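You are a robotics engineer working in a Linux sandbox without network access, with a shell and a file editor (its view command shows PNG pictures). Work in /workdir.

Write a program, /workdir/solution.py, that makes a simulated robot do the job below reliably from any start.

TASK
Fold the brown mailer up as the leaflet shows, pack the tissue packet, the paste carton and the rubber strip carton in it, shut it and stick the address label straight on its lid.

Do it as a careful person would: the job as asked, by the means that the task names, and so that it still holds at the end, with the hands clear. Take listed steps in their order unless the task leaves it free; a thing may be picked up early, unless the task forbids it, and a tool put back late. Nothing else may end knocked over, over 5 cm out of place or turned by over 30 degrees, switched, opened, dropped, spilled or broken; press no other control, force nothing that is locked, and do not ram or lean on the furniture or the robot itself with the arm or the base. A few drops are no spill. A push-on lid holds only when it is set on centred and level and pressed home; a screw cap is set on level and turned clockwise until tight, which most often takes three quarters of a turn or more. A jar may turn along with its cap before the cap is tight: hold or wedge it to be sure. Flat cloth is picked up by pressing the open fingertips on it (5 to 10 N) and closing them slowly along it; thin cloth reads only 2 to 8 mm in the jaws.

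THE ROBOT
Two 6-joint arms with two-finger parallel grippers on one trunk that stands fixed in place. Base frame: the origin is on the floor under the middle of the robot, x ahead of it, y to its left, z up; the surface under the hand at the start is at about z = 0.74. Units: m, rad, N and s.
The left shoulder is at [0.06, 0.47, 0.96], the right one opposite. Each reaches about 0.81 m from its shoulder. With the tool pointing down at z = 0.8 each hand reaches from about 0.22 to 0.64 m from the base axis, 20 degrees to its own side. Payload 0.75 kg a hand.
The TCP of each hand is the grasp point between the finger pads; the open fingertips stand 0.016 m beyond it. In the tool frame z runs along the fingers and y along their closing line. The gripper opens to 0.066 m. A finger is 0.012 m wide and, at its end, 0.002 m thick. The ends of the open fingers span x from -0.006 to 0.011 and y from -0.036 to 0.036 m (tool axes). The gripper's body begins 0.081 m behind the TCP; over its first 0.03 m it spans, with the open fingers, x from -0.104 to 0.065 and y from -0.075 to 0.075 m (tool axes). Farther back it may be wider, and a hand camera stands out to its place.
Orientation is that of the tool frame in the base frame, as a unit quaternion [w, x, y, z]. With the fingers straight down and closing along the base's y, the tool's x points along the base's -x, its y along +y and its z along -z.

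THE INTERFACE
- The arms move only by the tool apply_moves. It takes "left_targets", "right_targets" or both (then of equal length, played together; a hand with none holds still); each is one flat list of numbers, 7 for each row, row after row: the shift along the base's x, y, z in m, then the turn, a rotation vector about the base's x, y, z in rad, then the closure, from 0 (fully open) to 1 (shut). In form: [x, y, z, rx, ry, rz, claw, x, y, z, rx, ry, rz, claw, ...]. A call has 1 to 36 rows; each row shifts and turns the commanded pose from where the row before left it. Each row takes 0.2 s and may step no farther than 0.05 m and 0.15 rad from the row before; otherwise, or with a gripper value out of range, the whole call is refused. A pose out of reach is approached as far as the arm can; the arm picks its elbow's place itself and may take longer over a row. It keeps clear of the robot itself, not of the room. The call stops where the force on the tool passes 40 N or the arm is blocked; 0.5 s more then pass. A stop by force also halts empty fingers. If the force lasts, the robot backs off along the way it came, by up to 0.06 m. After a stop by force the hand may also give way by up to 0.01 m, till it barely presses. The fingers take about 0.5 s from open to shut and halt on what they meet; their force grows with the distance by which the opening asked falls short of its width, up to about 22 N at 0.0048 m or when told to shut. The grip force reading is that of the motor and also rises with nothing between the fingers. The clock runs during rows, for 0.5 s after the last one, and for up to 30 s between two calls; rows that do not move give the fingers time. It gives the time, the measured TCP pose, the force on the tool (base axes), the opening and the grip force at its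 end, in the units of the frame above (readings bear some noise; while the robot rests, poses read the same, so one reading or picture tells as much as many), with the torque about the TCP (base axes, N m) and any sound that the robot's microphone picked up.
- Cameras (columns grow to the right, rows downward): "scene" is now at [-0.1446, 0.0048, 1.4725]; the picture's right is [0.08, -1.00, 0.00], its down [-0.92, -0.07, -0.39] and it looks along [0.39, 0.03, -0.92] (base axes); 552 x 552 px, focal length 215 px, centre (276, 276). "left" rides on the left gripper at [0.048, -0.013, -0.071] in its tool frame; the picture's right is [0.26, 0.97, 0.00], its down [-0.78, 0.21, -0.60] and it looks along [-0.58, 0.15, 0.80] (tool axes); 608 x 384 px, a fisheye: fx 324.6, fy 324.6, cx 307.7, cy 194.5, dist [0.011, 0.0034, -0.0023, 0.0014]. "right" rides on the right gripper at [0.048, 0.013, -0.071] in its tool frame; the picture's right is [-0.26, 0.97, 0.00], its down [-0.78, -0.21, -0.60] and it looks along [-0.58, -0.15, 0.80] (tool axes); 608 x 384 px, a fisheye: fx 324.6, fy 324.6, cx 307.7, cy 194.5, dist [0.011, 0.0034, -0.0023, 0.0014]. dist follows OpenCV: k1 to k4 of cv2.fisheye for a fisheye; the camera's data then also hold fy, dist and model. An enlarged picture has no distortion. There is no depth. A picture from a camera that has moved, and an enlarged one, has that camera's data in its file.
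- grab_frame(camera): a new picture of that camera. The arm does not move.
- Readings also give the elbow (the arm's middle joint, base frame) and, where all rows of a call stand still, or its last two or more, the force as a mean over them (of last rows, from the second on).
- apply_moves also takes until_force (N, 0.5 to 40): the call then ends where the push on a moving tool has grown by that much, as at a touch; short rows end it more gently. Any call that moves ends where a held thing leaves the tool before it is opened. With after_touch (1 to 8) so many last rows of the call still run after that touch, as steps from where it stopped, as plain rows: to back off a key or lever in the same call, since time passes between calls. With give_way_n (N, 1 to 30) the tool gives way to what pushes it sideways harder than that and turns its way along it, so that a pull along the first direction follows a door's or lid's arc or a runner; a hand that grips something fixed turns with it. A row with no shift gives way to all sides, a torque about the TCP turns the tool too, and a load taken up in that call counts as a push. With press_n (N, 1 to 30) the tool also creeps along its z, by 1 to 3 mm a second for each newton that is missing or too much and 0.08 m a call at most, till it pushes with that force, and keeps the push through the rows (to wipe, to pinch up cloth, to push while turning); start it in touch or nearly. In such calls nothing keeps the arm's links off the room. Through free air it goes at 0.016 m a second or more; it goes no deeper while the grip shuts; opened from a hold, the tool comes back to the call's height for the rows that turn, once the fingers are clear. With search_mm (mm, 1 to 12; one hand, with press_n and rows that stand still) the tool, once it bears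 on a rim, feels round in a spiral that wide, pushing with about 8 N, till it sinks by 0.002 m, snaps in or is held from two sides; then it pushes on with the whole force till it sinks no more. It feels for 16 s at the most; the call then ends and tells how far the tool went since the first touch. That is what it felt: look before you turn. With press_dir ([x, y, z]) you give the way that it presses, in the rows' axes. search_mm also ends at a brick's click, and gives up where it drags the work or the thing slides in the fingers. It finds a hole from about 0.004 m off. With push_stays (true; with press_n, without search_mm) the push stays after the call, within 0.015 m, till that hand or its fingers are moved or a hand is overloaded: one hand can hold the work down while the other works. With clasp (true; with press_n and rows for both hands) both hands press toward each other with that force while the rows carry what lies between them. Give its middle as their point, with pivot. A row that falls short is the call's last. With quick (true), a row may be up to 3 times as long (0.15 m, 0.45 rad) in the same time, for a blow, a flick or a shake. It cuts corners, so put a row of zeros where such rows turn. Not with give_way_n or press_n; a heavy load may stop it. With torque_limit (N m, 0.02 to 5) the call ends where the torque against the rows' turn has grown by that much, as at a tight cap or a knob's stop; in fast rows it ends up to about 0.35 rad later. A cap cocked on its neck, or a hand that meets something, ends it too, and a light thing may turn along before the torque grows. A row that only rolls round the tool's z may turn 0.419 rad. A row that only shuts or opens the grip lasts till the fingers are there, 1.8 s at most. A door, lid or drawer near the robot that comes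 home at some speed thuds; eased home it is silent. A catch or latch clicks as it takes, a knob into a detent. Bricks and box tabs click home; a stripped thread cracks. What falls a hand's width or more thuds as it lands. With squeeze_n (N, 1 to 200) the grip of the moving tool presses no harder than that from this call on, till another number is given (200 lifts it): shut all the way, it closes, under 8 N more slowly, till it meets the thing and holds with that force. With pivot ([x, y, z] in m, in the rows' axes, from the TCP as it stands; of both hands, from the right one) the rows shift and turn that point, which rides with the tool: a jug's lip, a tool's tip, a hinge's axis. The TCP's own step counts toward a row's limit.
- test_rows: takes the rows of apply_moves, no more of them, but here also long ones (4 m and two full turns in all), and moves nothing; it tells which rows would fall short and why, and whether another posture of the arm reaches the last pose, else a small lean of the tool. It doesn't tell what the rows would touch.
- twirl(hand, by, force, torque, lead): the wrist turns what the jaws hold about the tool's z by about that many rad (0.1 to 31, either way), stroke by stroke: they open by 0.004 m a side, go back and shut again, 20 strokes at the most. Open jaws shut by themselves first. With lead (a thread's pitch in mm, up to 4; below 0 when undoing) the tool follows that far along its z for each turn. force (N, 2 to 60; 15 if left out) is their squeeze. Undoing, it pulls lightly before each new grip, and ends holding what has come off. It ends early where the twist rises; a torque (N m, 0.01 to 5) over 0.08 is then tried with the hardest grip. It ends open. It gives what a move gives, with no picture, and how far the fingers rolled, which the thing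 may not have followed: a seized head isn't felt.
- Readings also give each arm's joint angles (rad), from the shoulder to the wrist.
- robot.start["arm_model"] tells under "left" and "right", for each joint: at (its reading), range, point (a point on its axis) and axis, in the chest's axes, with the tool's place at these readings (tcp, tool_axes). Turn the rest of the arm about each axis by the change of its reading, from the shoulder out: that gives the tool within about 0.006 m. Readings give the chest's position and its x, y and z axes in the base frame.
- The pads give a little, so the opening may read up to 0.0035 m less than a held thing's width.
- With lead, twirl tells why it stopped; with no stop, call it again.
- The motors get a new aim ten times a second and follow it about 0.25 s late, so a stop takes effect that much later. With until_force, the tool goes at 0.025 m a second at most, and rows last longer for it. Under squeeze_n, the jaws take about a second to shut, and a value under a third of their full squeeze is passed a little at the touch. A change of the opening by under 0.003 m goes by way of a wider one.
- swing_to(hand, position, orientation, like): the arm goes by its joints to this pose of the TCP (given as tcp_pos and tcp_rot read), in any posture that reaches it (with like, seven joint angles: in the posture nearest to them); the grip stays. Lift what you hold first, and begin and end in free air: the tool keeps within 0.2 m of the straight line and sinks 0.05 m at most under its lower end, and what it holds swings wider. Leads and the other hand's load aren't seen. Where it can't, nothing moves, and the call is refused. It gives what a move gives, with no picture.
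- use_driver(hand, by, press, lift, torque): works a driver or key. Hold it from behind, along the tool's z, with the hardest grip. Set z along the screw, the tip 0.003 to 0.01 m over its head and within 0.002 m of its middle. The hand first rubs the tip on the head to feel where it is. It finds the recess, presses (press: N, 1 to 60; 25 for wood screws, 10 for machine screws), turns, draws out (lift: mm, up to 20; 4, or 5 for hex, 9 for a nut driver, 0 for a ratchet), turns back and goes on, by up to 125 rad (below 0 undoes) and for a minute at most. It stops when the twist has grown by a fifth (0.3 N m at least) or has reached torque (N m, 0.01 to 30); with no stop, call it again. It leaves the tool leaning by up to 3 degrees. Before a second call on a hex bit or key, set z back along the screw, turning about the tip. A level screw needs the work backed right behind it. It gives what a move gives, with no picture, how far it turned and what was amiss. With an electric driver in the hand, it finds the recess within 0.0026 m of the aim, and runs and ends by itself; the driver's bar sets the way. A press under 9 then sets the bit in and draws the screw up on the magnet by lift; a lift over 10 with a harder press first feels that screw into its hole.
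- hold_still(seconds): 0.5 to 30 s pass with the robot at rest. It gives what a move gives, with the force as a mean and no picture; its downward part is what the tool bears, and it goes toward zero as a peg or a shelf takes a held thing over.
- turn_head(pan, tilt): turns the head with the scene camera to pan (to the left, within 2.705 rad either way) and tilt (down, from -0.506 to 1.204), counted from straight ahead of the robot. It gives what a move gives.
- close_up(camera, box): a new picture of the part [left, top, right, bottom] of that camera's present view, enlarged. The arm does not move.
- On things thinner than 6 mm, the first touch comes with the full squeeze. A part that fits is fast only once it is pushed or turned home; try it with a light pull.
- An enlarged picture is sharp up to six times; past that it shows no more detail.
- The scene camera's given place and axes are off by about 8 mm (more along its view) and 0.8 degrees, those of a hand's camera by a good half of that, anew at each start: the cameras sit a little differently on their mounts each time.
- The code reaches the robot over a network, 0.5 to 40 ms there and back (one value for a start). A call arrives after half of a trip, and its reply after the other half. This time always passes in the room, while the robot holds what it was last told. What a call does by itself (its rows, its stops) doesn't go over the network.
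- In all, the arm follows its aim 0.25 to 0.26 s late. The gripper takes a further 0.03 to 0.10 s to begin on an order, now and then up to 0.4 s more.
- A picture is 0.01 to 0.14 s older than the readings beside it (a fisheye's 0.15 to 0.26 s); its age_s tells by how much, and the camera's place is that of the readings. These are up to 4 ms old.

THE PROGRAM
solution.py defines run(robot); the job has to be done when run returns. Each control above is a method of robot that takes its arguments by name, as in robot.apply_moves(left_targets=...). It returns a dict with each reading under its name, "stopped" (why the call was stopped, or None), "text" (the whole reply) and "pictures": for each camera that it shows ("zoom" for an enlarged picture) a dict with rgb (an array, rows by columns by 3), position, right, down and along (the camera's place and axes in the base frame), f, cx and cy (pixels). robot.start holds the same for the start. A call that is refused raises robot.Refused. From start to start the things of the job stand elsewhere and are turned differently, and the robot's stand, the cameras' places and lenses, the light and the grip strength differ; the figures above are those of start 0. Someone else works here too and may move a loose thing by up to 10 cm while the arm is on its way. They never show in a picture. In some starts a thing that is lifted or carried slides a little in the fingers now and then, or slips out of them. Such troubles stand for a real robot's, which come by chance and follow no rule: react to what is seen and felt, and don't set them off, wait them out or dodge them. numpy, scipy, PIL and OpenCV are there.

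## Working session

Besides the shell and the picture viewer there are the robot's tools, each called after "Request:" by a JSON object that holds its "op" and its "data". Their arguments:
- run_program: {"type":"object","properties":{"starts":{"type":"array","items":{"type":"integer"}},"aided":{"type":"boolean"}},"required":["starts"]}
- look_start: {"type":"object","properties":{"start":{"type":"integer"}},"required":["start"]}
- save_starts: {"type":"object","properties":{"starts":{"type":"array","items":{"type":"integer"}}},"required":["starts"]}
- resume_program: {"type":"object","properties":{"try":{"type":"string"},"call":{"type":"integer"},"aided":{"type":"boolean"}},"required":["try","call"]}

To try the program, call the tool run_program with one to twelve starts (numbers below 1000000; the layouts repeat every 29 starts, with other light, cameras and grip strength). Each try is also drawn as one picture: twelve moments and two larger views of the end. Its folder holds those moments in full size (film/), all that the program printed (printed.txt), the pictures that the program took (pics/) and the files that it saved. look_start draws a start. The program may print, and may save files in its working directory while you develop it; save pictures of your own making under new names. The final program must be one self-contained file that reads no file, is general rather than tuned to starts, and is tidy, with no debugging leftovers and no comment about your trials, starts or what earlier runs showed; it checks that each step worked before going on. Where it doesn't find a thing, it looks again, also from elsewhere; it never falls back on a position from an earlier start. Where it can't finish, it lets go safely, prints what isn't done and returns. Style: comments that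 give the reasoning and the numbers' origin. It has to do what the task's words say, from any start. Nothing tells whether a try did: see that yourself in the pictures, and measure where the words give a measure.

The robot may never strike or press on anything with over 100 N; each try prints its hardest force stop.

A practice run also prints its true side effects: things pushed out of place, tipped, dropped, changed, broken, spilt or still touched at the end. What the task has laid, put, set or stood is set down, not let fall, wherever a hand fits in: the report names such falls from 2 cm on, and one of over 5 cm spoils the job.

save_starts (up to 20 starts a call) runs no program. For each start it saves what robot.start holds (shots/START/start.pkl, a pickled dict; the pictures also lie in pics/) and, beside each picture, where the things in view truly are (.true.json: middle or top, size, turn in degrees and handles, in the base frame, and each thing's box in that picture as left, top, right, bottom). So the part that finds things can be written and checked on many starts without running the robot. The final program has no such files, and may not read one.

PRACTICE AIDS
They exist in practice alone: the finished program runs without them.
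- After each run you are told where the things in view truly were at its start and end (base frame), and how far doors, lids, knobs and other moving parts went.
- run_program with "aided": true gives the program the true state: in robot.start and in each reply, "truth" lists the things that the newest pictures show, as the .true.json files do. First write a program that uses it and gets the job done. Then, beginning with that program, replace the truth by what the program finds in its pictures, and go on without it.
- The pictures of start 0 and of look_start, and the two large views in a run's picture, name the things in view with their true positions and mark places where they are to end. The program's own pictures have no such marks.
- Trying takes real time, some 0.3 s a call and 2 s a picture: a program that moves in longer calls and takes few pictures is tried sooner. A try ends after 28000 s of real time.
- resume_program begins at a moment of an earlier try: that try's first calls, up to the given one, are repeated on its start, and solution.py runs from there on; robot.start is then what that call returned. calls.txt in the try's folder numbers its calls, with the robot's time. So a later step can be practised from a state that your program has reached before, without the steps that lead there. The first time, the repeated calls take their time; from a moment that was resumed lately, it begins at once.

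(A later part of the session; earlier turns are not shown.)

```bash
cd /workdir && cat src/f_fold.py src/g_sides.py
```

```text
# ---------------------------------------------------------------- folding

WORK_X = 0.39  # nearer than this, the robot's own platform leaves no room for the hands before the mailer
HOLD = 11      # N on the card; with the joints' friction, 18 N would read as 40 N and stop the robot


class Folder(Watcher):

    def hold(self, arm, *choices, gap=0):
        """Press the fingertips on the card, at the first (x, y, axes) that suits the arm."""
        B = self.box
        x, y, axes = self.pick(arm, choices, lambda c: [(B(c[0], c[1], 5), B.axes @ c[2])])
        axes, low = B.axes @ axes, CARD + corner_drop(axes)
        self.go(self.travel(arm, B(x, y, low + 10) - axes[:, 2] * 0.035, axes, gap).to(B(x, y, low + 5)))
        self.play(Path(arm).to(B(x, y, low - 0.5), speed=0.02).to(push=-EZ * HOLD))

    def let_go(self, arm, back=0.04):
        self.play(Path(arm).to(push=0).by(-arm.goal_axes[:, 2] * back, speed=0.06), free=True)

    def catch_edge(self, arm, edge, out, axes, gap, force):
        """Set one fingertip on the mat beyond a flat panel's edge and press its pad against that edge.

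        It must meet the edge while it still bears on the mat, or it rides over the thin card.
        """
        B = self.box
        inward, outer = -B.axes @ out, finger(axes, gap, B.axes @ out)
        start = B(edge + out * 6 + EZ * corner_drop(axes)) - outer
        self.go(self.travel(arm, start + EZ * 0.03, axes, gap).to(start + EZ * 0.006))
        self.play(Path(arm).to(start - EZ * MM, speed=0.015).to(push=-EZ * 3))
        start[2] = arm.pose()[0][2]
        self.play(Path(arm).to(start + inward * 0.008, push=inward * 3 - EZ * 3.5, speed=0.012))
        for _ in range(4):
            was = (arm.pose()[0] - start) @ inward
            self.play(Path(arm).to(start + inward * was, push=inward * force - EZ * 3.5, steps=3))
            if (arm.pose()[0] - start) @ inward < was + 0.7 * MM:
                break
        return arm.pose()[0] + outer, outer

    def crease_flat_panel(self, arm, panel, edge, out, axes, top, follow, force=5.5, gap=0.034):
        """Bend a flat panel up by its edge to `top` degrees, so that a finger fits under it afterward.

        Only friction (0.65) lifts the edge, and only while the pad is within 30 degrees of square
        to it, so the hand turns by `follow` of the panel's angle. False if the edge slipped off.
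        """
        B, edge, out = self.box, np.r_[edge, 0], unit([*out, 0])
        met, outer = self.catch_edge(arm, edge, out, B.axes @ axes, gap, force)
        self.play(Path(arm).to(met - outer, push=B.axes @ out * -force - EZ * 0.5, steps=4))
        given, held = 0, True
        for angles in np.array_split(np.linspace(0, top, int(top / 2.5) + 1), [1, 4, 8, 13]):
            path = Path(arm)
            for angle in angles:
                R, t = folded(panel, {panel: angle})
                spin, inward = B.axes @ turn(rotvec(R) * follow) @ B.axes.T, -B.axes @ R @ out
                path.to(met + B.axes @ (R @ edge + t - edge) * MM - spin @ outer + inward * given, spin @ B.axes @ axes,
                        push=B.axes @ R @ EZ * min(angle / 15, 1) * force * 0.3 + inward * force, steps=1)
            self.play(path)
            # What the card and the arms give is taken up, to keep the push; a jump means a slip.
            gave = -arm.error() @ inward
            given += gave
            held = gave < force * 0.6 * MM
            if not held:
                break
        self.angles[panel] = max(0, angle - 20)
        self.play(Path(arm).wait(8 * held).by(-inward * 0.012, push=0, speed=0.04))
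        return held

    def wedge_under(self, arm, start, end, axes, gap, force=2):
        """Slide the lower fingertip along the mat, under a raised flap and on under the panel that bears it."""
        B, axes = self.box, self.box.axes @ axes
        lower, way = finger(axes, gap, -EZ), unit(B(*end, 0) - B(*start, 0))
        self.go(self.travel(arm, B(*start, 35) - lower - way * 0.01, axes, gap).to(B(*start, 7) - lower))
        self.play(Path(arm).to(B(*start, 0) - lower, speed=0.015).to(push=-EZ * 3))
        z = B.local(arm.pose()[0] + lower)[2]
        self.play(Path(arm).to(B(*end, z) - lower, push=way * force * 2 - EZ * 2, speed=0.02))

    def roles(self):
        """Side, working hand and holding hand: the arm nearer to the mailer does the folding."""
        return (1, self.left, self.right) if self.blank.origin[1] > 0.01 else (-1, self.right, self.left)

    def sweep(self, arm, pose, start, end, step=2.5, loaded=True):
        """Move along pose(angle), which gives tip, axes, gap and push."""
        path = Path(arm)
        for angle in np.linspace(start, end, int(abs(end - start) / step) + 2):
            tip, axes, gap, push = pose(angle)
            path.to(tip, axes, gap, push * loaded, steps=1)
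        self.play(path)

    def dwell(self, seconds):
        """A crease goes on setting for some seconds."""
        self.take(self.robot.hold_still(seconds=seconds))

    def crease_wing(self):
        s, hand, holder = self.roles()
        B = self.box
        self.hold(holder, *[(140, -s * y, side_on(-s, ahead, pitch)) for y, ahead, pitch in ((45, 58, 52), (55, 70, 60), (55, 20, 42))])
        out, toward = hand.choose([(10, 30), (12, 36), (10, 20), (15, 40)],
                                  lambda c: [(B(158, 106 * s, z), leaning(s, c[0] - turned, c[1])) for z, turned in ((4, 0), (25, 20))])
        self.crease_flat_panel(hand, hand.name + " wing", (158, 130.7 * s), (0, s), leaning(s, out, toward), 36, 0.55)
        self.let_go(holder, 0.02)

    def hold_floor(self):
        s, _, holder = self.roles()
        self.hold(holder, *[(x, -s * y, side_on(-s, ahead, pitch)) for pitch in (38, 46) for x, y, ahead in ((-10, 58, 0), (18, 68, -2))])

    def raise_back(self):
        """Get a finger under the lid by way of its wing, and turn lid and back wall over like a page."""
        s, hand, holder = self.roles()
        self.hold_floor()
        slant = lambda ahead, out, roll: Rz(rad(ahead * s)) @ leaning(s, out) @ Rz(rad(180 + max(roll, 14) * s))
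        ahead = hand.choose([0, 8, 16], lambda a: [(self.box(150, y * s, 20), slant(a, 47, 0)) for y in (48, 120)])

        def fork(angle, gap=0.06, y=68):
            # The hand rolls with the lid, which keeps the lower finger's pad flat on it.
            B, (R, t) = self.box, folded("back", {"back": angle})
            axes = B.axes @ slant(np.interp(angle, [40, 80], [ahead, 0]), np.interp(angle, [20, 80], [47, 68]), angle)
            x = np.interp(angle, [20, 80], [140, 170])
            return B(R @ [x, y * s, 0] + t) - finger(axes, gap, -R @ EZ), axes, gap, B.axes @ R @ EZ * min(2.5, angle / 8)

        def pinch(angle):
            # Past upright the hand also presses the crease on the mat, so that it needs no holding hand.
            B, (R, t) = self.box, folded("back", {"back": angle})
            axes = B.axes @ Ry(rad(90 - angle)) @ slant(0, 68, 90)
            return B(R @ [170, 68 * s, CARD / 2] + t), axes, 0, B.axes @ R @ [-np.interp(angle, [100, 135], [7, 3]), 0, 2]

        self.wedge_under(hand, (150, 137 * s), (140, 68 * s), slant(ahead, 47, 0), 0.06)
        self.sweep(hand, fork, 5, 86)
        if self.box.origin[0] < WORK_X - 0.008:
            self.dwell(3)
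            self.sweep(hand, fork, 86, 44, 6, loaded=False)
            self.angles["back"] = 44
            self.play(Path(hand).to(*fork(44, 0.003, 85)[:3], speed=0.06).to(gap=0).wait(2))
            self.let_go(holder)
            shift = EX * (WORK_X - self.box.origin[0])
            self.play(Path(hand).by(shift + EZ * 0.002, speed=0.05))
            self.box = Frame(*(self.box.origin + shift)[:2], self.box.yaw)
            self.play(Path(hand).to(*fork(42)[:3], speed=0.06))
            self.look(holder)
            self.hold_floor()
            self.sweep(hand, fork, 42, 86)
        self.play(Path(hand).to(*fork(86, 0.003), speed=0.06).to(*pinch(86)[:3]).wait(2).to(push=pinch(86)[3]))
        self.angles["back"] = 86
        self.let_go(holder, 0.03)
        self.park(holder)
        self.sweep(hand, pinch, 86, 146)
        self.dwell(10)
        self.sweep(hand, pinch, 146, 110, 4)
        self.sweep(hand, pinch, 110, 90, 4, loaded=False)
        self.angles["back"] = 90
        self.play(Path(hand).to(gap=0.05).wait(2).by([0, 0.055 * s, 0.06]), free=True)

    def under_front(self, angle, y, out):
        """The working hand's pose and push with one finger under the front wall, leaning `out` degrees aside."""
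        B, s, gap = self.box, self.roles()[0], np.interp(angle, [90, 140], [OPENING, 0.025])
        axes = B.axes @ Ry(rad(-np.interp(angle, [60, 146], [24, 33]))) @ leaning(s, out, 0, -90)
        R, t = folded("front", {"front": angle})
        # At first the pad bears the wall's edge 10 mm from its tip; later the tip bears on the wall.
        tip = B(R @ [-93.6, y * s, -2] + t) if angle > 60 else B(R @ [-104.6, y * s, 0] + t + [5, 0, -9])
        way = B.axes @ (R @ EZ + EX * np.interp(angle, [20, 70], [0.8, 0]))
        return tip - finger(axes, gap, -EX), axes, gap, way * np.clip((angle - self.angles["front"]) / 5, 0, 3.5 + angle / 100)

    def rock_back(self, arm):
        """Tip the mailer back with a finger on its lid: the crease gives 10 degrees, then the floor rises by as many."""
        B, s, back = self.box, arm.side, self.angles["back"]
        lid = lambda turned: B(on_panel("lid", {**self.angles, "back": back - turned}, [165, 60 * s, CARD + 3]))
        axes = arm.choose([B.axes @ side_on(s, a, p) for a, p in ((45, 35), (35, 35), (60, 45))], lambda R: [(lid(-12), R), (lid(20), R)])
        self.go(self.travel(arm, lid(-12), axes, 0), within=0.002)
        self.play(Path(arm).to(lid(5), speed=0.04).to(lid(20), speed=0.03))
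        self.angles["back"] = back - 10
        return Path(arm).to(lid(0), speed=0.03)

    def raise_front(self):
        """Rock the blank back, slip a fingertip under the front edge, and bend the wall well past upright."""
        B, (s, hand, holder) = self.box, self.roles()
        self.angles["front"] = 0
        # The wall has a thumb notch, 26 mm wide, at its middle.
        y, out = self.pick(hand, [(y, out) for y in (26, -26) for out in (14, 3, 20, 26)], lambda c: [self.under_front(f, *c) for f in (0, 90, 151)])
        pose = lambda angle: self.under_front(angle, y, out)
        axes = pose(0)[1]
        outer, low = finger(axes, OPENING, -EX), corner_drop(axes)
        self.go(self.travel(hand, B(-110, y * s, low + 25) - outer, axes, OPENING).to(B(-110, y * s, low + 1.5) - outer))
        release = self.rock_back(holder)
        self.play(Path(hand).to(B(-95.5, y * s, low + 1.5) - outer, speed=0.03))
        self.play(release, free=True)
        self.hold(holder, *[(10, -s * 74, side_on(-s, -3, pitch)) for pitch in (35, 42)])
        self.sweep(hand, pose, 12, 151)
        self.dwell(10)
        self.sweep(hand, pose, 151, 80, 6, loaded=False)
        self.angles["front"] = 90
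        self.play(Path(hand).by(-axes[:, 2] * 0.04), free=True)
        self.let_go(holder)


# ---------------------------------------------------------------- ears and side walls

PACK_PLACE = 0.37, 0.015  # midway between the shoulders, where both hands reach all of the mailer


class Builder(Folder):

    def arm_on(self, s):
        return self.left if s > 0 else self.right

    def hold_inside(self, arm, y=10):
        """Hold the floor down from above, clear of the lid and of the standing walls."""
        s = arm.side
        self.hold(arm, *[(12, y * s, leaning(s, out, 17, 180 + roll)) for out in (15, 25, 32) for roll in (0, 12)])

    def fold_ear(self, s, wall, top=153):
        """Push an ear round its crease with the shut fingertips, low down, where the soft wall gives least."""
        B, hand, ear, k = self.box, self.arm_on(s), f"{self.arm_on(s).name} {wall} ear", 1 if wall == "back" else -1

        def pose(angle, first, last, roll):
            R, t = folded(ear, {wall: self.angles[wall], ear: angle})
            pitch = np.interp(angle, [60, 140], [first, last])
            axes = B.axes @ side_on(s, np.interp(angle, [90, 160], [0, min(0, 8 * k)]), pitch) @ Rz(rad(roll * s))
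            behind = 2 + 3 * abs(np.sin(rad(angle)))
            return B(R @ [k * 69, 121 * s, -behind] + t), axes, 0, B.axes @ R @ EZ * np.clip((angle - rest) / 8, 0, 2)

        rest = self.angles.get(ear, 0)
        how = self.pick(hand, [(first, last, roll) for roll in (0, -10, -20) for first in (42, 50) for last in (32, 27, 38)],
                        lambda c: [pose(angle, *c) for angle in (rest - 20, 60, 100, top)])
        push = lambda angle: pose(angle, *how)
        tip, axes = push(rest - 20)[:2]
        self.go(self.travel(hand, tip - axes[:, 2] * 0.025, axes, 0).to(tip), within=0.002)
        self.sweep(hand, push, rest - 20, top, 5)
        self.dwell(5)
        self.sweep(hand, push, top, 72, 10, loaded=False)
        self.angles[ear] = 86
        self.play(Path(hand).by(-axes[:, 2] * 0.015), free=True)

    def open_ears(self, s):
        return [wall for wall in ("front", "back") if self.angles.get(f"{self.arm_on(s).name} {wall} ear", 0) < 74]

    def fold_ears(self, s):
        holder = self.arm_on(-s)
        self.hold_inside(holder)
        for wall in self.open_ears(s):
            self.fold_ear(s, wall)
        self.let_go(holder, 0.07)
        self.park(holder)

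    def grip_front(self, arm, y=48):
        """Pinch the front wall from above, which stands it upright, and press its crease on the mat."""
        B, s = self.box, arm.side
        tip = B(-48, y * s, 44)
        axes = self.pick(arm, [B.axes @ leaning(s, out, 0, 90) for out in (34, 28, 40, 22)], lambda R: [(tip, R)])
        back = B.axes @ EX * MM * min(0, self.angles["front"] - 88) * 0.4
        self.go(self.travel(arm, tip + back - axes[:, 2] * 0.03, axes, 0.045).to(tip + back), within=0.002)
        self.play(Path(arm).to(gap=0.003, speed=0.06, steps=5).to(gap=0).wait(2).to(tip, push=-EZ * 7, steps=4))
        self.angles["front"] = 90
        # The wall is now where the fingers are.
        arm.goal = arm.pose()[0]
        self.box = Frame(*B(B.local(arm.goal)[0] + 47.5, 0, 0)[:2], B.yaw)

    def stand_back(self, arm):
        """Push the lid from behind: a back wall that leans out holds its ears too high for the side wall."""
        B, s, rest = self.box, arm.side, self.angles["back"]
        behind = lambda angle, up=0: B(on_panel("back", {"back": angle}, [232, 45 * s, -5]) + EZ * up)
        axes = self.pick(arm, [B.axes @ leaning(s, out, toward) for toward in (0, 10, 20) for out in (25, 38, 15, 50)],
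                         lambda R: [(behind(rest - 12, 40), R), (behind(104), R)])
        self.go(self.travel(arm, behind(rest - 12, 40), axes, 0).to(behind(rest - 12)), within=0.004)
        self.play(Path(arm).to(behind(88), speed=0.08).to(behind(104), speed=0.04).wait(10).to(behind(80), speed=0.08).by(EZ * 0.04))
        self.angles["back"] = 84

    def on_flap(self, s, turned):
        """Where a fingertip bears on the side flap when that has turned so far in all, and its push."""
        outer, top, inner = (f"{self.arm_on(s).name} {part}" for part in ("outer", "top", "inner"))
        # The creases give one after the other: the one with the longest lever first.
        first, second = min(turned, 90), np.interp(turned, [90, 105, 192], [0, 8, 90])
        R, t = folded(inner, {outer: first, top: second, inner: turned - first - second})
        return (R @ [np.interp(turned, [40, 200], [-24, 5]), np.interp(turned, [200, 238, 268], [194, 206, 202]) * s, 0] + t,
                R @ EZ * np.interp(turned, [90, 100, 225, 245], [1, 2.3, 2.3, 0]) + EZ * np.interp(turned, [240, 255], [0, 2]))

    def carry(self, holder, to, height):
        """Lift the mailer by its front wall and take it over frame `to`; gives the hand's place for setting it down."""
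        held, axes = to(self.box.local(holder.goal)), to.axes @ self.box.axes.T @ holder.goal_axes
        self.play(Path(holder).to(push=0).by(EZ * height, speed=0.05).to(held + EZ * height, axes, speed=0.05), free=True)
        self.settle(holder, within=0.002)
        self.box = to
        return held

    def carry_to_pack(self, holder):
        """Leaves the front wall leaning out as far as its ears allow, which gives the tuck 5 mm more room."""
        self.play(Path(holder).to(self.carry(holder, Frame(*PACK_PLACE), 0.012), speed=0.04).to(push=-EZ * 5)
                  .by(-EX * 0.004, axes=Ry(rad(-5)) @ holder.goal_axes, steps=4))

    def leave_front(self, holder):
        self.play(Path(holder).to(push=0).to(gap=0.03).wait(2).by(-holder.goal_axes[:, 2] * 0.035), free=True)

    def raise_side(self, s, holder, to):
        """The holder lifts the mailer, so that a finger gets under the side flap's end, and sets it down at `to`."""
        held, B, hand = self.carry(holder, to, 0.033), to, self.arm_on(s)

        def lift(turned):
            axes = B.axes @ leaning(s, np.interp(turned, [15, 60], [20, 11]), np.interp(turned, [15, 90], [2, 15]))
            at, push = self.on_flap(s, turned)
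            return B(at) - finger(axes, OPENING, EY * s), axes, OPENING, B.axes @ push

        beside = lambda turned, out, up: lift(turned)[0] + B.axes @ [0, out * s * MM, up * MM]
        self.go(self.travel(hand, beside(9, 31, 45), lift(9)[1], OPENING).to(beside(9, 30, 12), speed=0.06)
                .to(beside(9, 25, -2), speed=0.04), within=0.002)
        self.play(Path(hand).to(lift(9)[0], steps=8), Path(holder).wait(5).to(held, steps=6).to(push=-EZ * 7))
        self.sweep(hand, lift, 9, 96, 4)
        self.dwell(2)
        self.sweep(hand, lift, 96, 36, 8, loaded=False)
        self.play(Path(hand).to(beside(36, 14, 10)).to(beside(36, 14, 50)), free=True)
        self.angles[hand.name + " outer"] = 48

    def over_flap(self, s, turned):
        """The hand's pose with one finger turning the side flap, while the other backs the outer wall."""
        # The hand leans toward the robot as it sinks, which keeps its camera off the lid.
        B, out = self.box, np.interp(turned, [175, 240, 268], [21, 1, 9])
        axes = B.axes @ leaning(s, out, np.interp(turned, [170, 250], [12, 30]))
        at, push = self.on_flap(s, turned)
        gap = max(0, np.interp(turned, [160, 180], [100, 95.5]) - at[1] * s) / np.cos(rad(out)) * MM * (turned > 100)
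        return B(at) - finger(axes, gap, -EY * s), axes, gap, B.axes @ push

    def roll_side(self, s):
        """Roll the flap over the ears and pinch it home."""
        B, hand = self.box, self.arm_on(s)
        roll, start = lambda turned: self.over_flap(s, turned), self.angles[hand.name + " outer"] - 20
        tip, axes = roll(start)[:2]
        self.go(self.travel(hand, tip + B.axes @ [0, 0.022 * s, 0.04], axes, 0).by(B.axes @ [0, -0.012 * s, -0.035]).to(tip), within=0.003)
        self.sweep(hand, roll, start, 268, 4)
        self.seat_tab(s)

    def seat_tab(self, s):
        """The tab rides up on the floor. Tilting the shut jaws shears it down into its slot; a press from above sends it home."""
        B, hand = self.box, self.arm_on(s)
        self.clicks = 0
        self.play(Path(hand).to(gap=0).wait(3))
        for _ in range(4):
            # 9.6 mm is the finished wall's thickness; while it is thicker, the tab is stuck short of its slot.
            if hand.width < 0.0115:
                self.play(Path(hand).to(hand.pose()[0], push=-EZ * 10).to(axes=B.axes @ leaning(s, -5, 30), steps=6).wait(2))
            if self.clicks:
                break
            self.play(Path(hand).to(hand.pose()[0], B.axes @ leaning(s, 0, 30), hand.width + 0.004, push=0, steps=3)
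                      .to(B(5, 89.5 * s, 13), gap=hand.width).to(B(5, 89.5 * s, 17), B.axes @ leaning(s, 11, 30), 0, EZ * 2, steps=6).wait(2))
        self.angles.update({f"{hand.name} {part}": 90 for part in ("outer", "top", "inner")})
        self.play(Path(hand).to(push=0).to(B(5, 89.5 * s, 22), B.axes @ leaning(s, 0, 30), 0.03).wait(2).to(B(-12, 89.5 * s, 72)), free=True)
        self.go(Path(hand).to(B(0, 87 * s, 70), B.axes @ leaning(s, 8, 22), 0))
        self.play(Path(hand).to(B(0, 87 * s, 62), speed=0.02).to(push=-EZ * 12).wait(2))
        self.let_go(hand, 0.02)

    def fold_side(self, s):
        hand, holder = self.arm_on(s), self.arm_on(-s)
        self.grip_front(holder)
        # With the left flap out of the way, the mailer can be set farther from the feeder.
        y = self.box.origin[1] if s > 0 else max(self.blank.origin[1], PACK_PLACE[1])
        if self.angles.get(hand.name + " outer", 0) < 30:
            self.raise_side(s, holder, Frame(WORK_X + 0.005, y))
        self.look(hand)
        if self.angles[hand.name + " outer"] < 30:
            raise Blocked("the flap didn't rise")
        if self.angles["back"] < 82:
            self.stand_back(hand)
        self.roll_side(s)
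        self.park(hand)
        if s < 0:
            self.carry_to_pack(holder)
        self.leave_front(holder)
        self.park(holder)
```

```bash
cd /workdir && cat src/h_pack.py src/i_lid.py src/j_label.py src/k_job.py
```

```text
# ---------------------------------------------------------------- packing

# name: its place in the mailer (x, y in mm), whether the jaws span its length, and how far the hand
# leans toward the robot there to fit between front wall and lid. The places leave 6 mm between the
# goods and to where wings and tuck come down.
PLACES = {"tissue packet": ((27, 0), False, 26),
          "paste carton": ((-4, 29), False, 13),
          "rubber strip carton": ((-16, -44), True, 5)}
CLEAR_Y = 255  # mm left of the blank's middle: the side flap's 214, and room for a finger at its end


class Packer(Builder):

    def room_for_fingers(self, name, axes, gap):
        """How far (mm) the open fingers stay from the other goods when they take this one."""
        at = self.goods[name]
        fingers = at.origin + np.array([axes @ [x * MM, s * (gap / 2 + 0.008), 0] for s in (1, -1) for x in (-9, 9)])
        return min([30] + [apart(other, frame, fingers).min() for other, frame in self.goods.items() if other != name])

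    def plan_move(self, name, places):
        """Hand poses to take a thing and set it down at the first of the (frame, tilt, height, lengthwise) that suits."""
        at, size = self.goods[name], GOODS[name]

        def poses(choice):
            (to, tilt, height, lengthwise), half, turned, lean = choice
            grasp = Rz(rad(90 * lengthwise + half)) @ Ry(rad(lean)) @ DOWN
            low, there = 6 + corner_drop(grasp), tilt @ to.axes @ Rz(rad(turned)) @ grasp
            # The camera sees the whole thing from 30 mm to its own side.
            return [(at(0, 0, 65) + at.axes @ grasp[:, 0] * 0.03, at.axes @ grasp), (at(0, 0, low), at.axes @ grasp),
                    (to(0, 0, 95 if height else 50), there), (to(0, 0, height or low + 0.5), there)]

        free = lambda lengthwise: self.room_for_fingers(name, at.axes @ Rz(rad(90 * lengthwise)), size[1 - lengthwise] * MM + 0.012) > 0
        choice = self.pick(self.left, [(place, half, turned, lean) for place in sorted(places, key=lambda place: not free(place[3]))
                                       for lean in (0, 15, -15, 26, -26) for half in (0, 180) for turned in (0, 180)], poses)
        return poses(choice), size[1 - choice[0][3]] * MM

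    def move_thing(self, name, places):
        hand = self.left
        for _ in range(4):
            (view, grip, over, down), width = self.plan_move(name, places)
            self.go(self.travel(hand, *view, OPENING), within=0.003)
            # It may have been moved meanwhile; if only a little, the hand can go on from here.
            was = self.goods[name]
            self.spot(name)
            at = self.goods[name]
            if np.linalg.norm(at.origin - was.origin) < 0.012 and abs(wrap(at.yaw - was.yaw)) < 0.15:
                break
        else:
            raise Failed(f"the {name} doesn't stay in one place")
        tip, axes = at(was.local(grip[0])), at.axes @ was.axes.T @ grip[1]
        gap = min(OPENING, width + 0.01 + np.clip(self.room_for_fingers(name, axes, width + 0.01), 0, 7) * 2 * MM)
        self.go(Path(hand).to(tip + EZ * 0.02, axes, gap))
        self.go(Path(hand).to(tip, speed=0.05), within=0.0015)
        self.play(Path(hand).to(gap=width - 0.002, steps=5).to(gap=width - 0.008).wait(2).by(EZ * 0.02, speed=0.05), free=True)
        self.carried = name
        self.check_grip(width)
        balls = [[*(TIP + axes.T @ at.axes @ [x * MM, 0, 0]), 0.016] for x in np.linspace(-0.4, 0.4, 5) * GOODS[name][0]]
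        self.go(self.travel(hand, *over, carries=balls), within=0.0015)
        self.check_grip(width)
        self.note("over " + name)
        self.go(Path(hand).to(*down, speed=0.05), within=0.002)
        self.play(Path(hand).to(gap=width + 0.004, steps=4).wait(2).by(-down[1][:, 2] * 0.03, speed=0.05).to(over[0]), free=True)
        self.carried = None

    def check_grip(self, width):
        # The pads' give makes the opening read up to 3.5 mm less than the thing's width.
        if not width - 0.0055 < self.left.width < width + 0.004:
            name, self.carried = self.carried, None
            raise Blocked(f"the {name} isn't in the fingers")

    def in_the_way(self, name):
        return name in self.goods and self.blank.local(footprint(name, self.goods[name]))[:, 1].min() < CLEAR_Y

    def set_aside(self, name):
        """Move a thing that lies where the flaps and hands must go to a free part of the mat."""
        spots = []
        for x in range(-80, 231, 15):
            for y in range(280, 411, 15):
                for yaw in (0, np.pi / 2):
                    to = Frame(*self.blank(x, y, 0)[:2], self.blank.yaw + yaw)
                    edge = footprint(name, to)
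                    low, high = self.blank.local(edge).min(0), self.blank.local(edge).max(0)
                    if low[0] > -100 and high[0] < 245 and low[1] > CLEAR_Y + 8 and high[1] < 425 and to.origin[0] > 0.3:
                        room = min([32] + [apart(other, frame, edge).min() for other, frame in self.goods.items() if other != name])
                        spots.append((np.linalg.norm(to.origin - self.goods[name].origin) - room * 0.03, to))
        spots.sort(key=lambda spot: spot[0])
        self.move_thing(name, [(to, np.eye(3), 0, lengthwise) for _, to in spots[:12:3] for lengthwise in (False, True)[:1 + (GOODS[name][0] < 55)]])

    def pack(self, name):
        B, (place, lengthwise, toward) = self.box, PLACES[name]
        tilt = B.axes @ Rx(rad(-8 * lengthwise)) @ Ry(rad(-toward)) @ B.axes.T
        # Any lower, the fingers' thick parts would meet the walls; the things sink the last 12 mm.
        self.move_thing(name, [(Frame(*B(*place, 0)[:2], B.yaw + np.pi / 2), tilt, 21 + 3 * lengthwise, lengthwise)])


# ---------------------------------------------------------------- the lid

class Closer(Packer):

    def grip_tuck(self, arm):
        """Pinch the tuck by its side edge; gives the hand's pose and push for any angle of the tuck."""
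        B, s, rest = self.box, arm.side, self.angles.get("tuck", 0)

        def pose(angle, out, roll):
            R, t = folded("tuck", {**self.angles, "tuck": angle})
            along = R @ [-np.cos(rad(out)), -s * np.sin(rad(out)), 0]
            return B(R @ [229, 60 * s, CARD / 2] + t), B.axes @ aim(along, R @ EZ * roll), 0, -EZ * 3

        how = self.pick(arm, [(out, roll) for out in (70, 80, 60) for roll in (s, -s)],
                        lambda c: [pose(angle, *c) for angle in ((rest, 55, 112) if rest < 45 else (rest,))])
        tip, axes = pose(rest, *how)[:2]
        self.go(self.travel(arm, tip - axes[:, 2] * 0.035, axes, 0.04).to(tip), within=0.002)
        self.play(Path(arm).to(gap=0.003, steps=5).to(gap=0).wait(2).to(push=-EZ * 3))
        return lambda angle: pose(angle, *how)

    def leave_tuck(self, arm):
        self.play(Path(arm).to(push=0).to(gap=0.025).wait(2).by(-arm.goal_axes[:, 2] * 0.04), free=True)

    def fold_wing(self, s, top):
        """One finger pushes a wing round its crease; the other, behind the lid, lets the jaws set how far."""
        B, hand = self.box, self.arm_on(s)
        wing, rest = hand.name + " wing", self.angles.get(hand.name + " wing", 0)
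        inward = B.axes @ folded("lid", self.angles)[0] @ EZ

        def pose(angle, ahead, pitch):
            R, t = folded(wing, {**self.angles, wing: angle})
            axes = B.axes @ side_on(s, ahead, pitch)
            gap = max(0, 36 * np.sin(rad(angle)) + CARD + np.interp(angle, [-10, 20, 125, 150], [0, 7, 7, 0])) * MM
            tip = B(R @ [158, 118 * s, np.interp(angle, [40, 130], [-2.5, 0])] + t) - finger(axes, gap, inward)
            return tip, axes, gap, B.axes @ R @ EZ * np.interp(angle, [rest, rest + 16, 130, 150], [0, 2, 2, 0])

        how = self.pick(hand, [(ahead, pitch) for pitch in (25, 15, 35) for ahead in (0, 5, -5)],
                        lambda c: [pose(angle, *c) for angle in (rest - 22, 60, 100, top)])
        push = lambda angle: pose(angle, *how)
        tip, axes, gap, _ = push(rest - 22)
        self.go(self.travel(hand, tip - axes[:, 2] * 0.03, axes, gap).to(tip), within=0.002)
        self.sweep(hand, push, rest - 22, top, 5)
        self.dwell(5)
        self.sweep(hand, push, top, 82, 10, loaded=False)
        self.angles[wing] = 94
        self.play(Path(hand).by(-axes[:, 2] * 0.02), free=True)

    def open_wings(self):
        """Sides whose wing would land on the side wall: it has 1.4 mm to spare when square."""
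        return [arm.side for arm in self.arms if self.angles.get(arm.name + " wing", 0) < 90.5]

    def fold_flaps(self):
        """One hand folds the tuck, or holds the lid by it, while the other folds its wing."""
        s = (self.open_wings() or [1])[0]
        holder, rest = self.arm_on(-s), self.angles.get("tuck", 0)
        tuck = self.grip_tuck(holder)
        if rest < 45:
            # No farther than the lid's closing will bend it, for its spring is what holds the lid shut.
            self.sweep(holder, tuck, rest, 110, 4)
            self.dwell(4)
            self.sweep(holder, tuck, 110, 55, 5)
            self.angles["tuck"] = 55
        if self.open_wings():
            # A wing rests 0.64 degrees farther for each degree more that it was bent.
            rest = self.angles.get(self.arm_on(s).name + " wing", 0)
            self.fold_wing(s, 160 + (95 - rest) / 0.64 if rest > 80 else 160)
        self.leave_tuck(holder)

    def shut_lid(self):
        """One fingertip bends the tuck in and draws the lid down by it, while the other rides on the lid and presses it home."""
        B, tucker, presser = self.box, self.left, self.right
        back, rest = self.angles["back"], self.angles["tuck"]
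        start = self.angles.get("lid", 0) + back - 90

        def bent(k):
            # From k = 46 on, k is the lid's angle from upright; its stiff crease has stood the back wall up by then.
            # At 111 degrees the tuck's end passes 6 to 11 mm inside the front wall, which it does with the lid at 55.
            lid, wall = np.interp(k, [0, 46, 100], [start - 3, 46, 100]), np.interp(k, [3, 16], [back, 90])
            return {"back": wall, "lid": lid + 90 - wall, "tuck": np.interp(k, [0, 9, 28, 46], [rest - 13, rest + 16, 94, 111])}

        def on_tuck(k, first, last, pitch):
            # The fingertip stops above the front wall, and the tuck slides on past it.
            R, t = folded("tuck", bent(min(k, 61)))
            axes = B.axes @ side_on(1, np.interp(bent(k)["lid"], [5, 50], [first, last]), pitch)
            return B(R @ [229, 0, -2.5] + t), axes, 0, B.axes @ R @ [0.3, 0, 1] * np.interp(k, [3, 15, 45], [0, 1.8, 2.8])

        def on_lid(k, follow, pitch):
            R, t = folded("lid", bent(k))
            axes = B.axes @ Ry(rad(follow * (90 - bent(k)["lid"]))) @ side_on(-1, 0, pitch)
            return (B(R @ [157, -25, np.interp(k, [20, 36], [-11, -5])] + t), axes, 0,
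                    B.axes @ R @ EZ * np.interp(k, [30, 42, 60, 85], [0, 2, 3, 8]))

        tuck = self.pick(tucker, [(first, last, pitch) for pitch in (60, 65, 70) for first in (15, 30) for last in (50, 60, 70)],
                         lambda c: [on_tuck(k, *c) for k in (0, 25, 45, 61)])
        ride = self.pick(presser, [(follow, pitch) for pitch in (30, 35) for follow in (0.8, 1, 0.6)],
                         lambda c: [on_lid(k, *c) for k in (20, 40, 65, 90)])
        tip, axes = on_tuck(0, *tuck)[:2]
        self.go(self.travel(tucker, tip - axes[:, 2] * 0.02, axes, 0).to(tip), within=0.002)
        self.sweep(tucker, lambda k: on_tuck(k, *tuck), 0, 20, 1.5)
        self.angles.update(bent(20))
        self.go(self.travel(presser, *on_lid(20, *ride)[:2], 0), within=0.002)
        for a, b in ((20, 46), (46, 73)):
            paths = Path(tucker), Path(presser)
            for k in np.arange(a, b) + 1:
                paths[0].to(*on_tuck(k, *tuck), steps=1)
                paths[1].to(*on_lid(k, *ride), steps=1)
            self.play(*paths)
        self.play(Path(tucker).to(push=0).by(B.axes @ [-0.03, 0.02, 0.015], speed=0.05), free=True)
        self.sweep(presser, lambda k: on_lid(k, *ride), 73, 92, 2)
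        self.dwell(8)
        self.angles.update(bent(90), tuck=90)
        self.let_go(presser, 0.03)


# ---------------------------------------------------------------- the label

LABEL_PLACE = 1.5, -20  # its middle on the lid, as the leaflet's view from above shows it
PINCH = -16, -30        # on its overhanging corner, clear of the feeder's peeling plate


class Labeller(Closer):

    def label_hand(self, frame, pitch):
        """Jaws one over the other, from the right and turned away from the plate; the label bends only along its length."""
        return frame.axes @ Rx(rad(-pitch)) @ side_on(-1, 16, 0) @ Rz(np.pi / 2)

    def take_label(self):
        hand = self.right
        for _ in range(4):
            was = self.label
            self.go(self.travel(hand, was(PINCH[0] - 5, PINCH[1] - 40, LABEL_Z + 45), self.label_hand(was, 25), 0.05), within=0.002)
            self.spot_label()
            if np.linalg.norm(self.label.origin - was.origin) < 0.012:
                break
        tip, axes = self.label(*PINCH, LABEL_Z), self.label_hand(self.label, 10)
        self.go(Path(hand).to(tip - axes[:, 2] * 0.03, axes, 0.02))
        self.go(Path(hand).to(tip, speed=0.04))
        self.play(Path(hand).to(gap=0.003, steps=5).to(gap=0).wait(3))
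        if hand.width > 0.002:
            raise Blocked("the fingers caught the feeder with the label")
        # Lifted by one end, it peels off with under 1 N.
        self.play(Path(hand).by(self.label.axes @ [0, 0.006, 0.026], speed=0.015).by(self.label.axes @ [-0.015, 0.005, 0.025], speed=0.04), free=True)
        self.carried = "label"

    def dab(self, y, stay=False):
        B, hand = self.box, self.left
        self.go(self.travel(hand, B(LABEL_PLACE[0], y, 72), B.axes @ leaning(1, 30), 0), within=0.002)
        self.play(Path(hand).to(B(LABEL_PLACE[0], y, 60), speed=0.025).to(push=-EZ * 5).wait(4))
        if not stay:
            self.play(Path(hand).to(push=0).by(EZ * 0.012), free=True)

    def stick_label(self):
        """Lay the label on from its free end, hold it down, and slide the finger out from under its glue."""
        B, hand, (x, y) = self.box, self.right, LABEL_PLACE
        # Held at 22 degrees it hangs at 27, its free end 6 mm short of where it will lie and 30 mm under the fingers.
        tip, axes = B(x + PINCH[0], y + PINCH[1] + 7, 103), self.label_hand(B, 22)
        self.go(self.travel(hand, tip, axes, carries=[[0, 0, z, 0.025] for z in (0.04, 0.07)]))
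        hangs = self.label_in_hand(Frame(*B(x, y, 0)[:2], B.yaw))
        spin = Rz(B.yaw - hangs.yaw)
        tip = B(x, y + 2, 0) + spin @ (hand.pose()[0] - hangs.origin)
        self.go(Path(hand).to(tip, spin @ axes, speed=0.05))
        self.play(Path(hand).by(-EZ * 0.014, speed=0.02).by(B.axes @ [0, -0.004, -0.013], speed=0.015).by(B.axes @ [0, -0.002, -0.01], speed=0.015))
        for along in (31, 19, 7):
            self.dab(y + along)
        self.dab(y - 6, stay=True)
        self.play(Path(hand).by(EZ * 0.003, gap=0.008, steps=4).wait(2).by(B.axes @ [0, -0.015, 0.002], speed=0.015)
                  .by(B.axes @ [0, -0.03, 0.02]), free=True)
        self.carried = None
        self.play(Path(self.left).to(push=0).by(EZ * 0.012), free=True)
        self.park(hand)
        for along in (-19, -31):
            self.dab(y + along)


# ---------------------------------------------------------------- the job

class Job(Labeller):

    def get_clear(self):
        """After a mishap: end any push, let go, and draw both hands straight back."""
        for arm in self.arms:
            arm.let_be()
            if arm.goal[2] < 0.95:
                path = Path(arm).to(gap=min(OPENING, arm.width + 0.012)).wait(2)
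                tip = arm.goal - arm.goal_axes[:, 2] * 0.04 + EZ * 0.01
                with suppress(Failed):
                    self.play(path.to(tip if arm.ease(tip, arm.goal_axes) > 0 else arm.goal + EZ * 0.04, speed=0.05))
                arm.let_be()
        self.carried = None

    def achieve(self, what, done, step, survey=None, tries=4):
        """Do a step, look, and do it again for as long as the look shows it undone."""
        for attempt in range(tries + 1):
            if done():
                return
            if attempt == tries:
                raise Failed(what)
            try:
                step()
            except Failed as mishap:
                print(f"{what}: {mishap}")
                self.get_clear()
            self.look()
            if survey:
                survey()

    def work(self):
        angle = lambda panel: self.angles.get(panel, 0)
        self.calibrate()
        self.find_leaflet()
        self.find_goods()
        for name in GOODS:
            self.achieve(f"moving the {name} out of the way", lambda: not self.in_the_way(name), lambda: self.set_aside(name), self.find_goods)
        self.mark("aside")
        wing = self.roles()[1].name + " wing"
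        self.achieve("folding the back wall up", lambda: angle("back") > 70,
                     lambda: self.raise_back() if angle(wing) > 10 or angle("back") > 8 else self.crease_wing(), tries=7)
        self.mark("back")
        self.achieve("folding the front wall up", lambda: angle("front") > 70, self.raise_front)
        self.mark("walls")
        for hand in self.arms:
            self.achieve(f"folding the {hand.name} ears in", lambda: not self.open_ears(hand.side), lambda: self.fold_ears(hand.side))
        self.mark("ears")
        for hand in self.arms:
            self.achieve(f"folding the {hand.name} side wall", lambda: min(angle(f"{hand.name} {part}") for part in ("outer", "top", "inner")) > 75,
                         lambda: self.fold_side(hand.side))
            self.mark(hand.name)
        self.find_goods()
        for name in GOODS:
            self.achieve(f"packing the {name}", lambda: name not in self.goods, lambda: self.pack(name), self.find_goods)
        self.mark("packed")
        self.achieve("folding the lid's tuck and wings", lambda: angle("tuck") > 45 and not self.open_wings(), self.fold_flaps)
        self.mark("flaps")
        self.achieve("shutting the lid", lambda: angle("back") + angle("lid") > 173, self.shut_lid)
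        self.mark("shut")
        self.find_label()
        self.achieve("sticking the label on", lambda: self.label is None, lambda: (self.take_label(), self.stick_label()), self.find_label)
```

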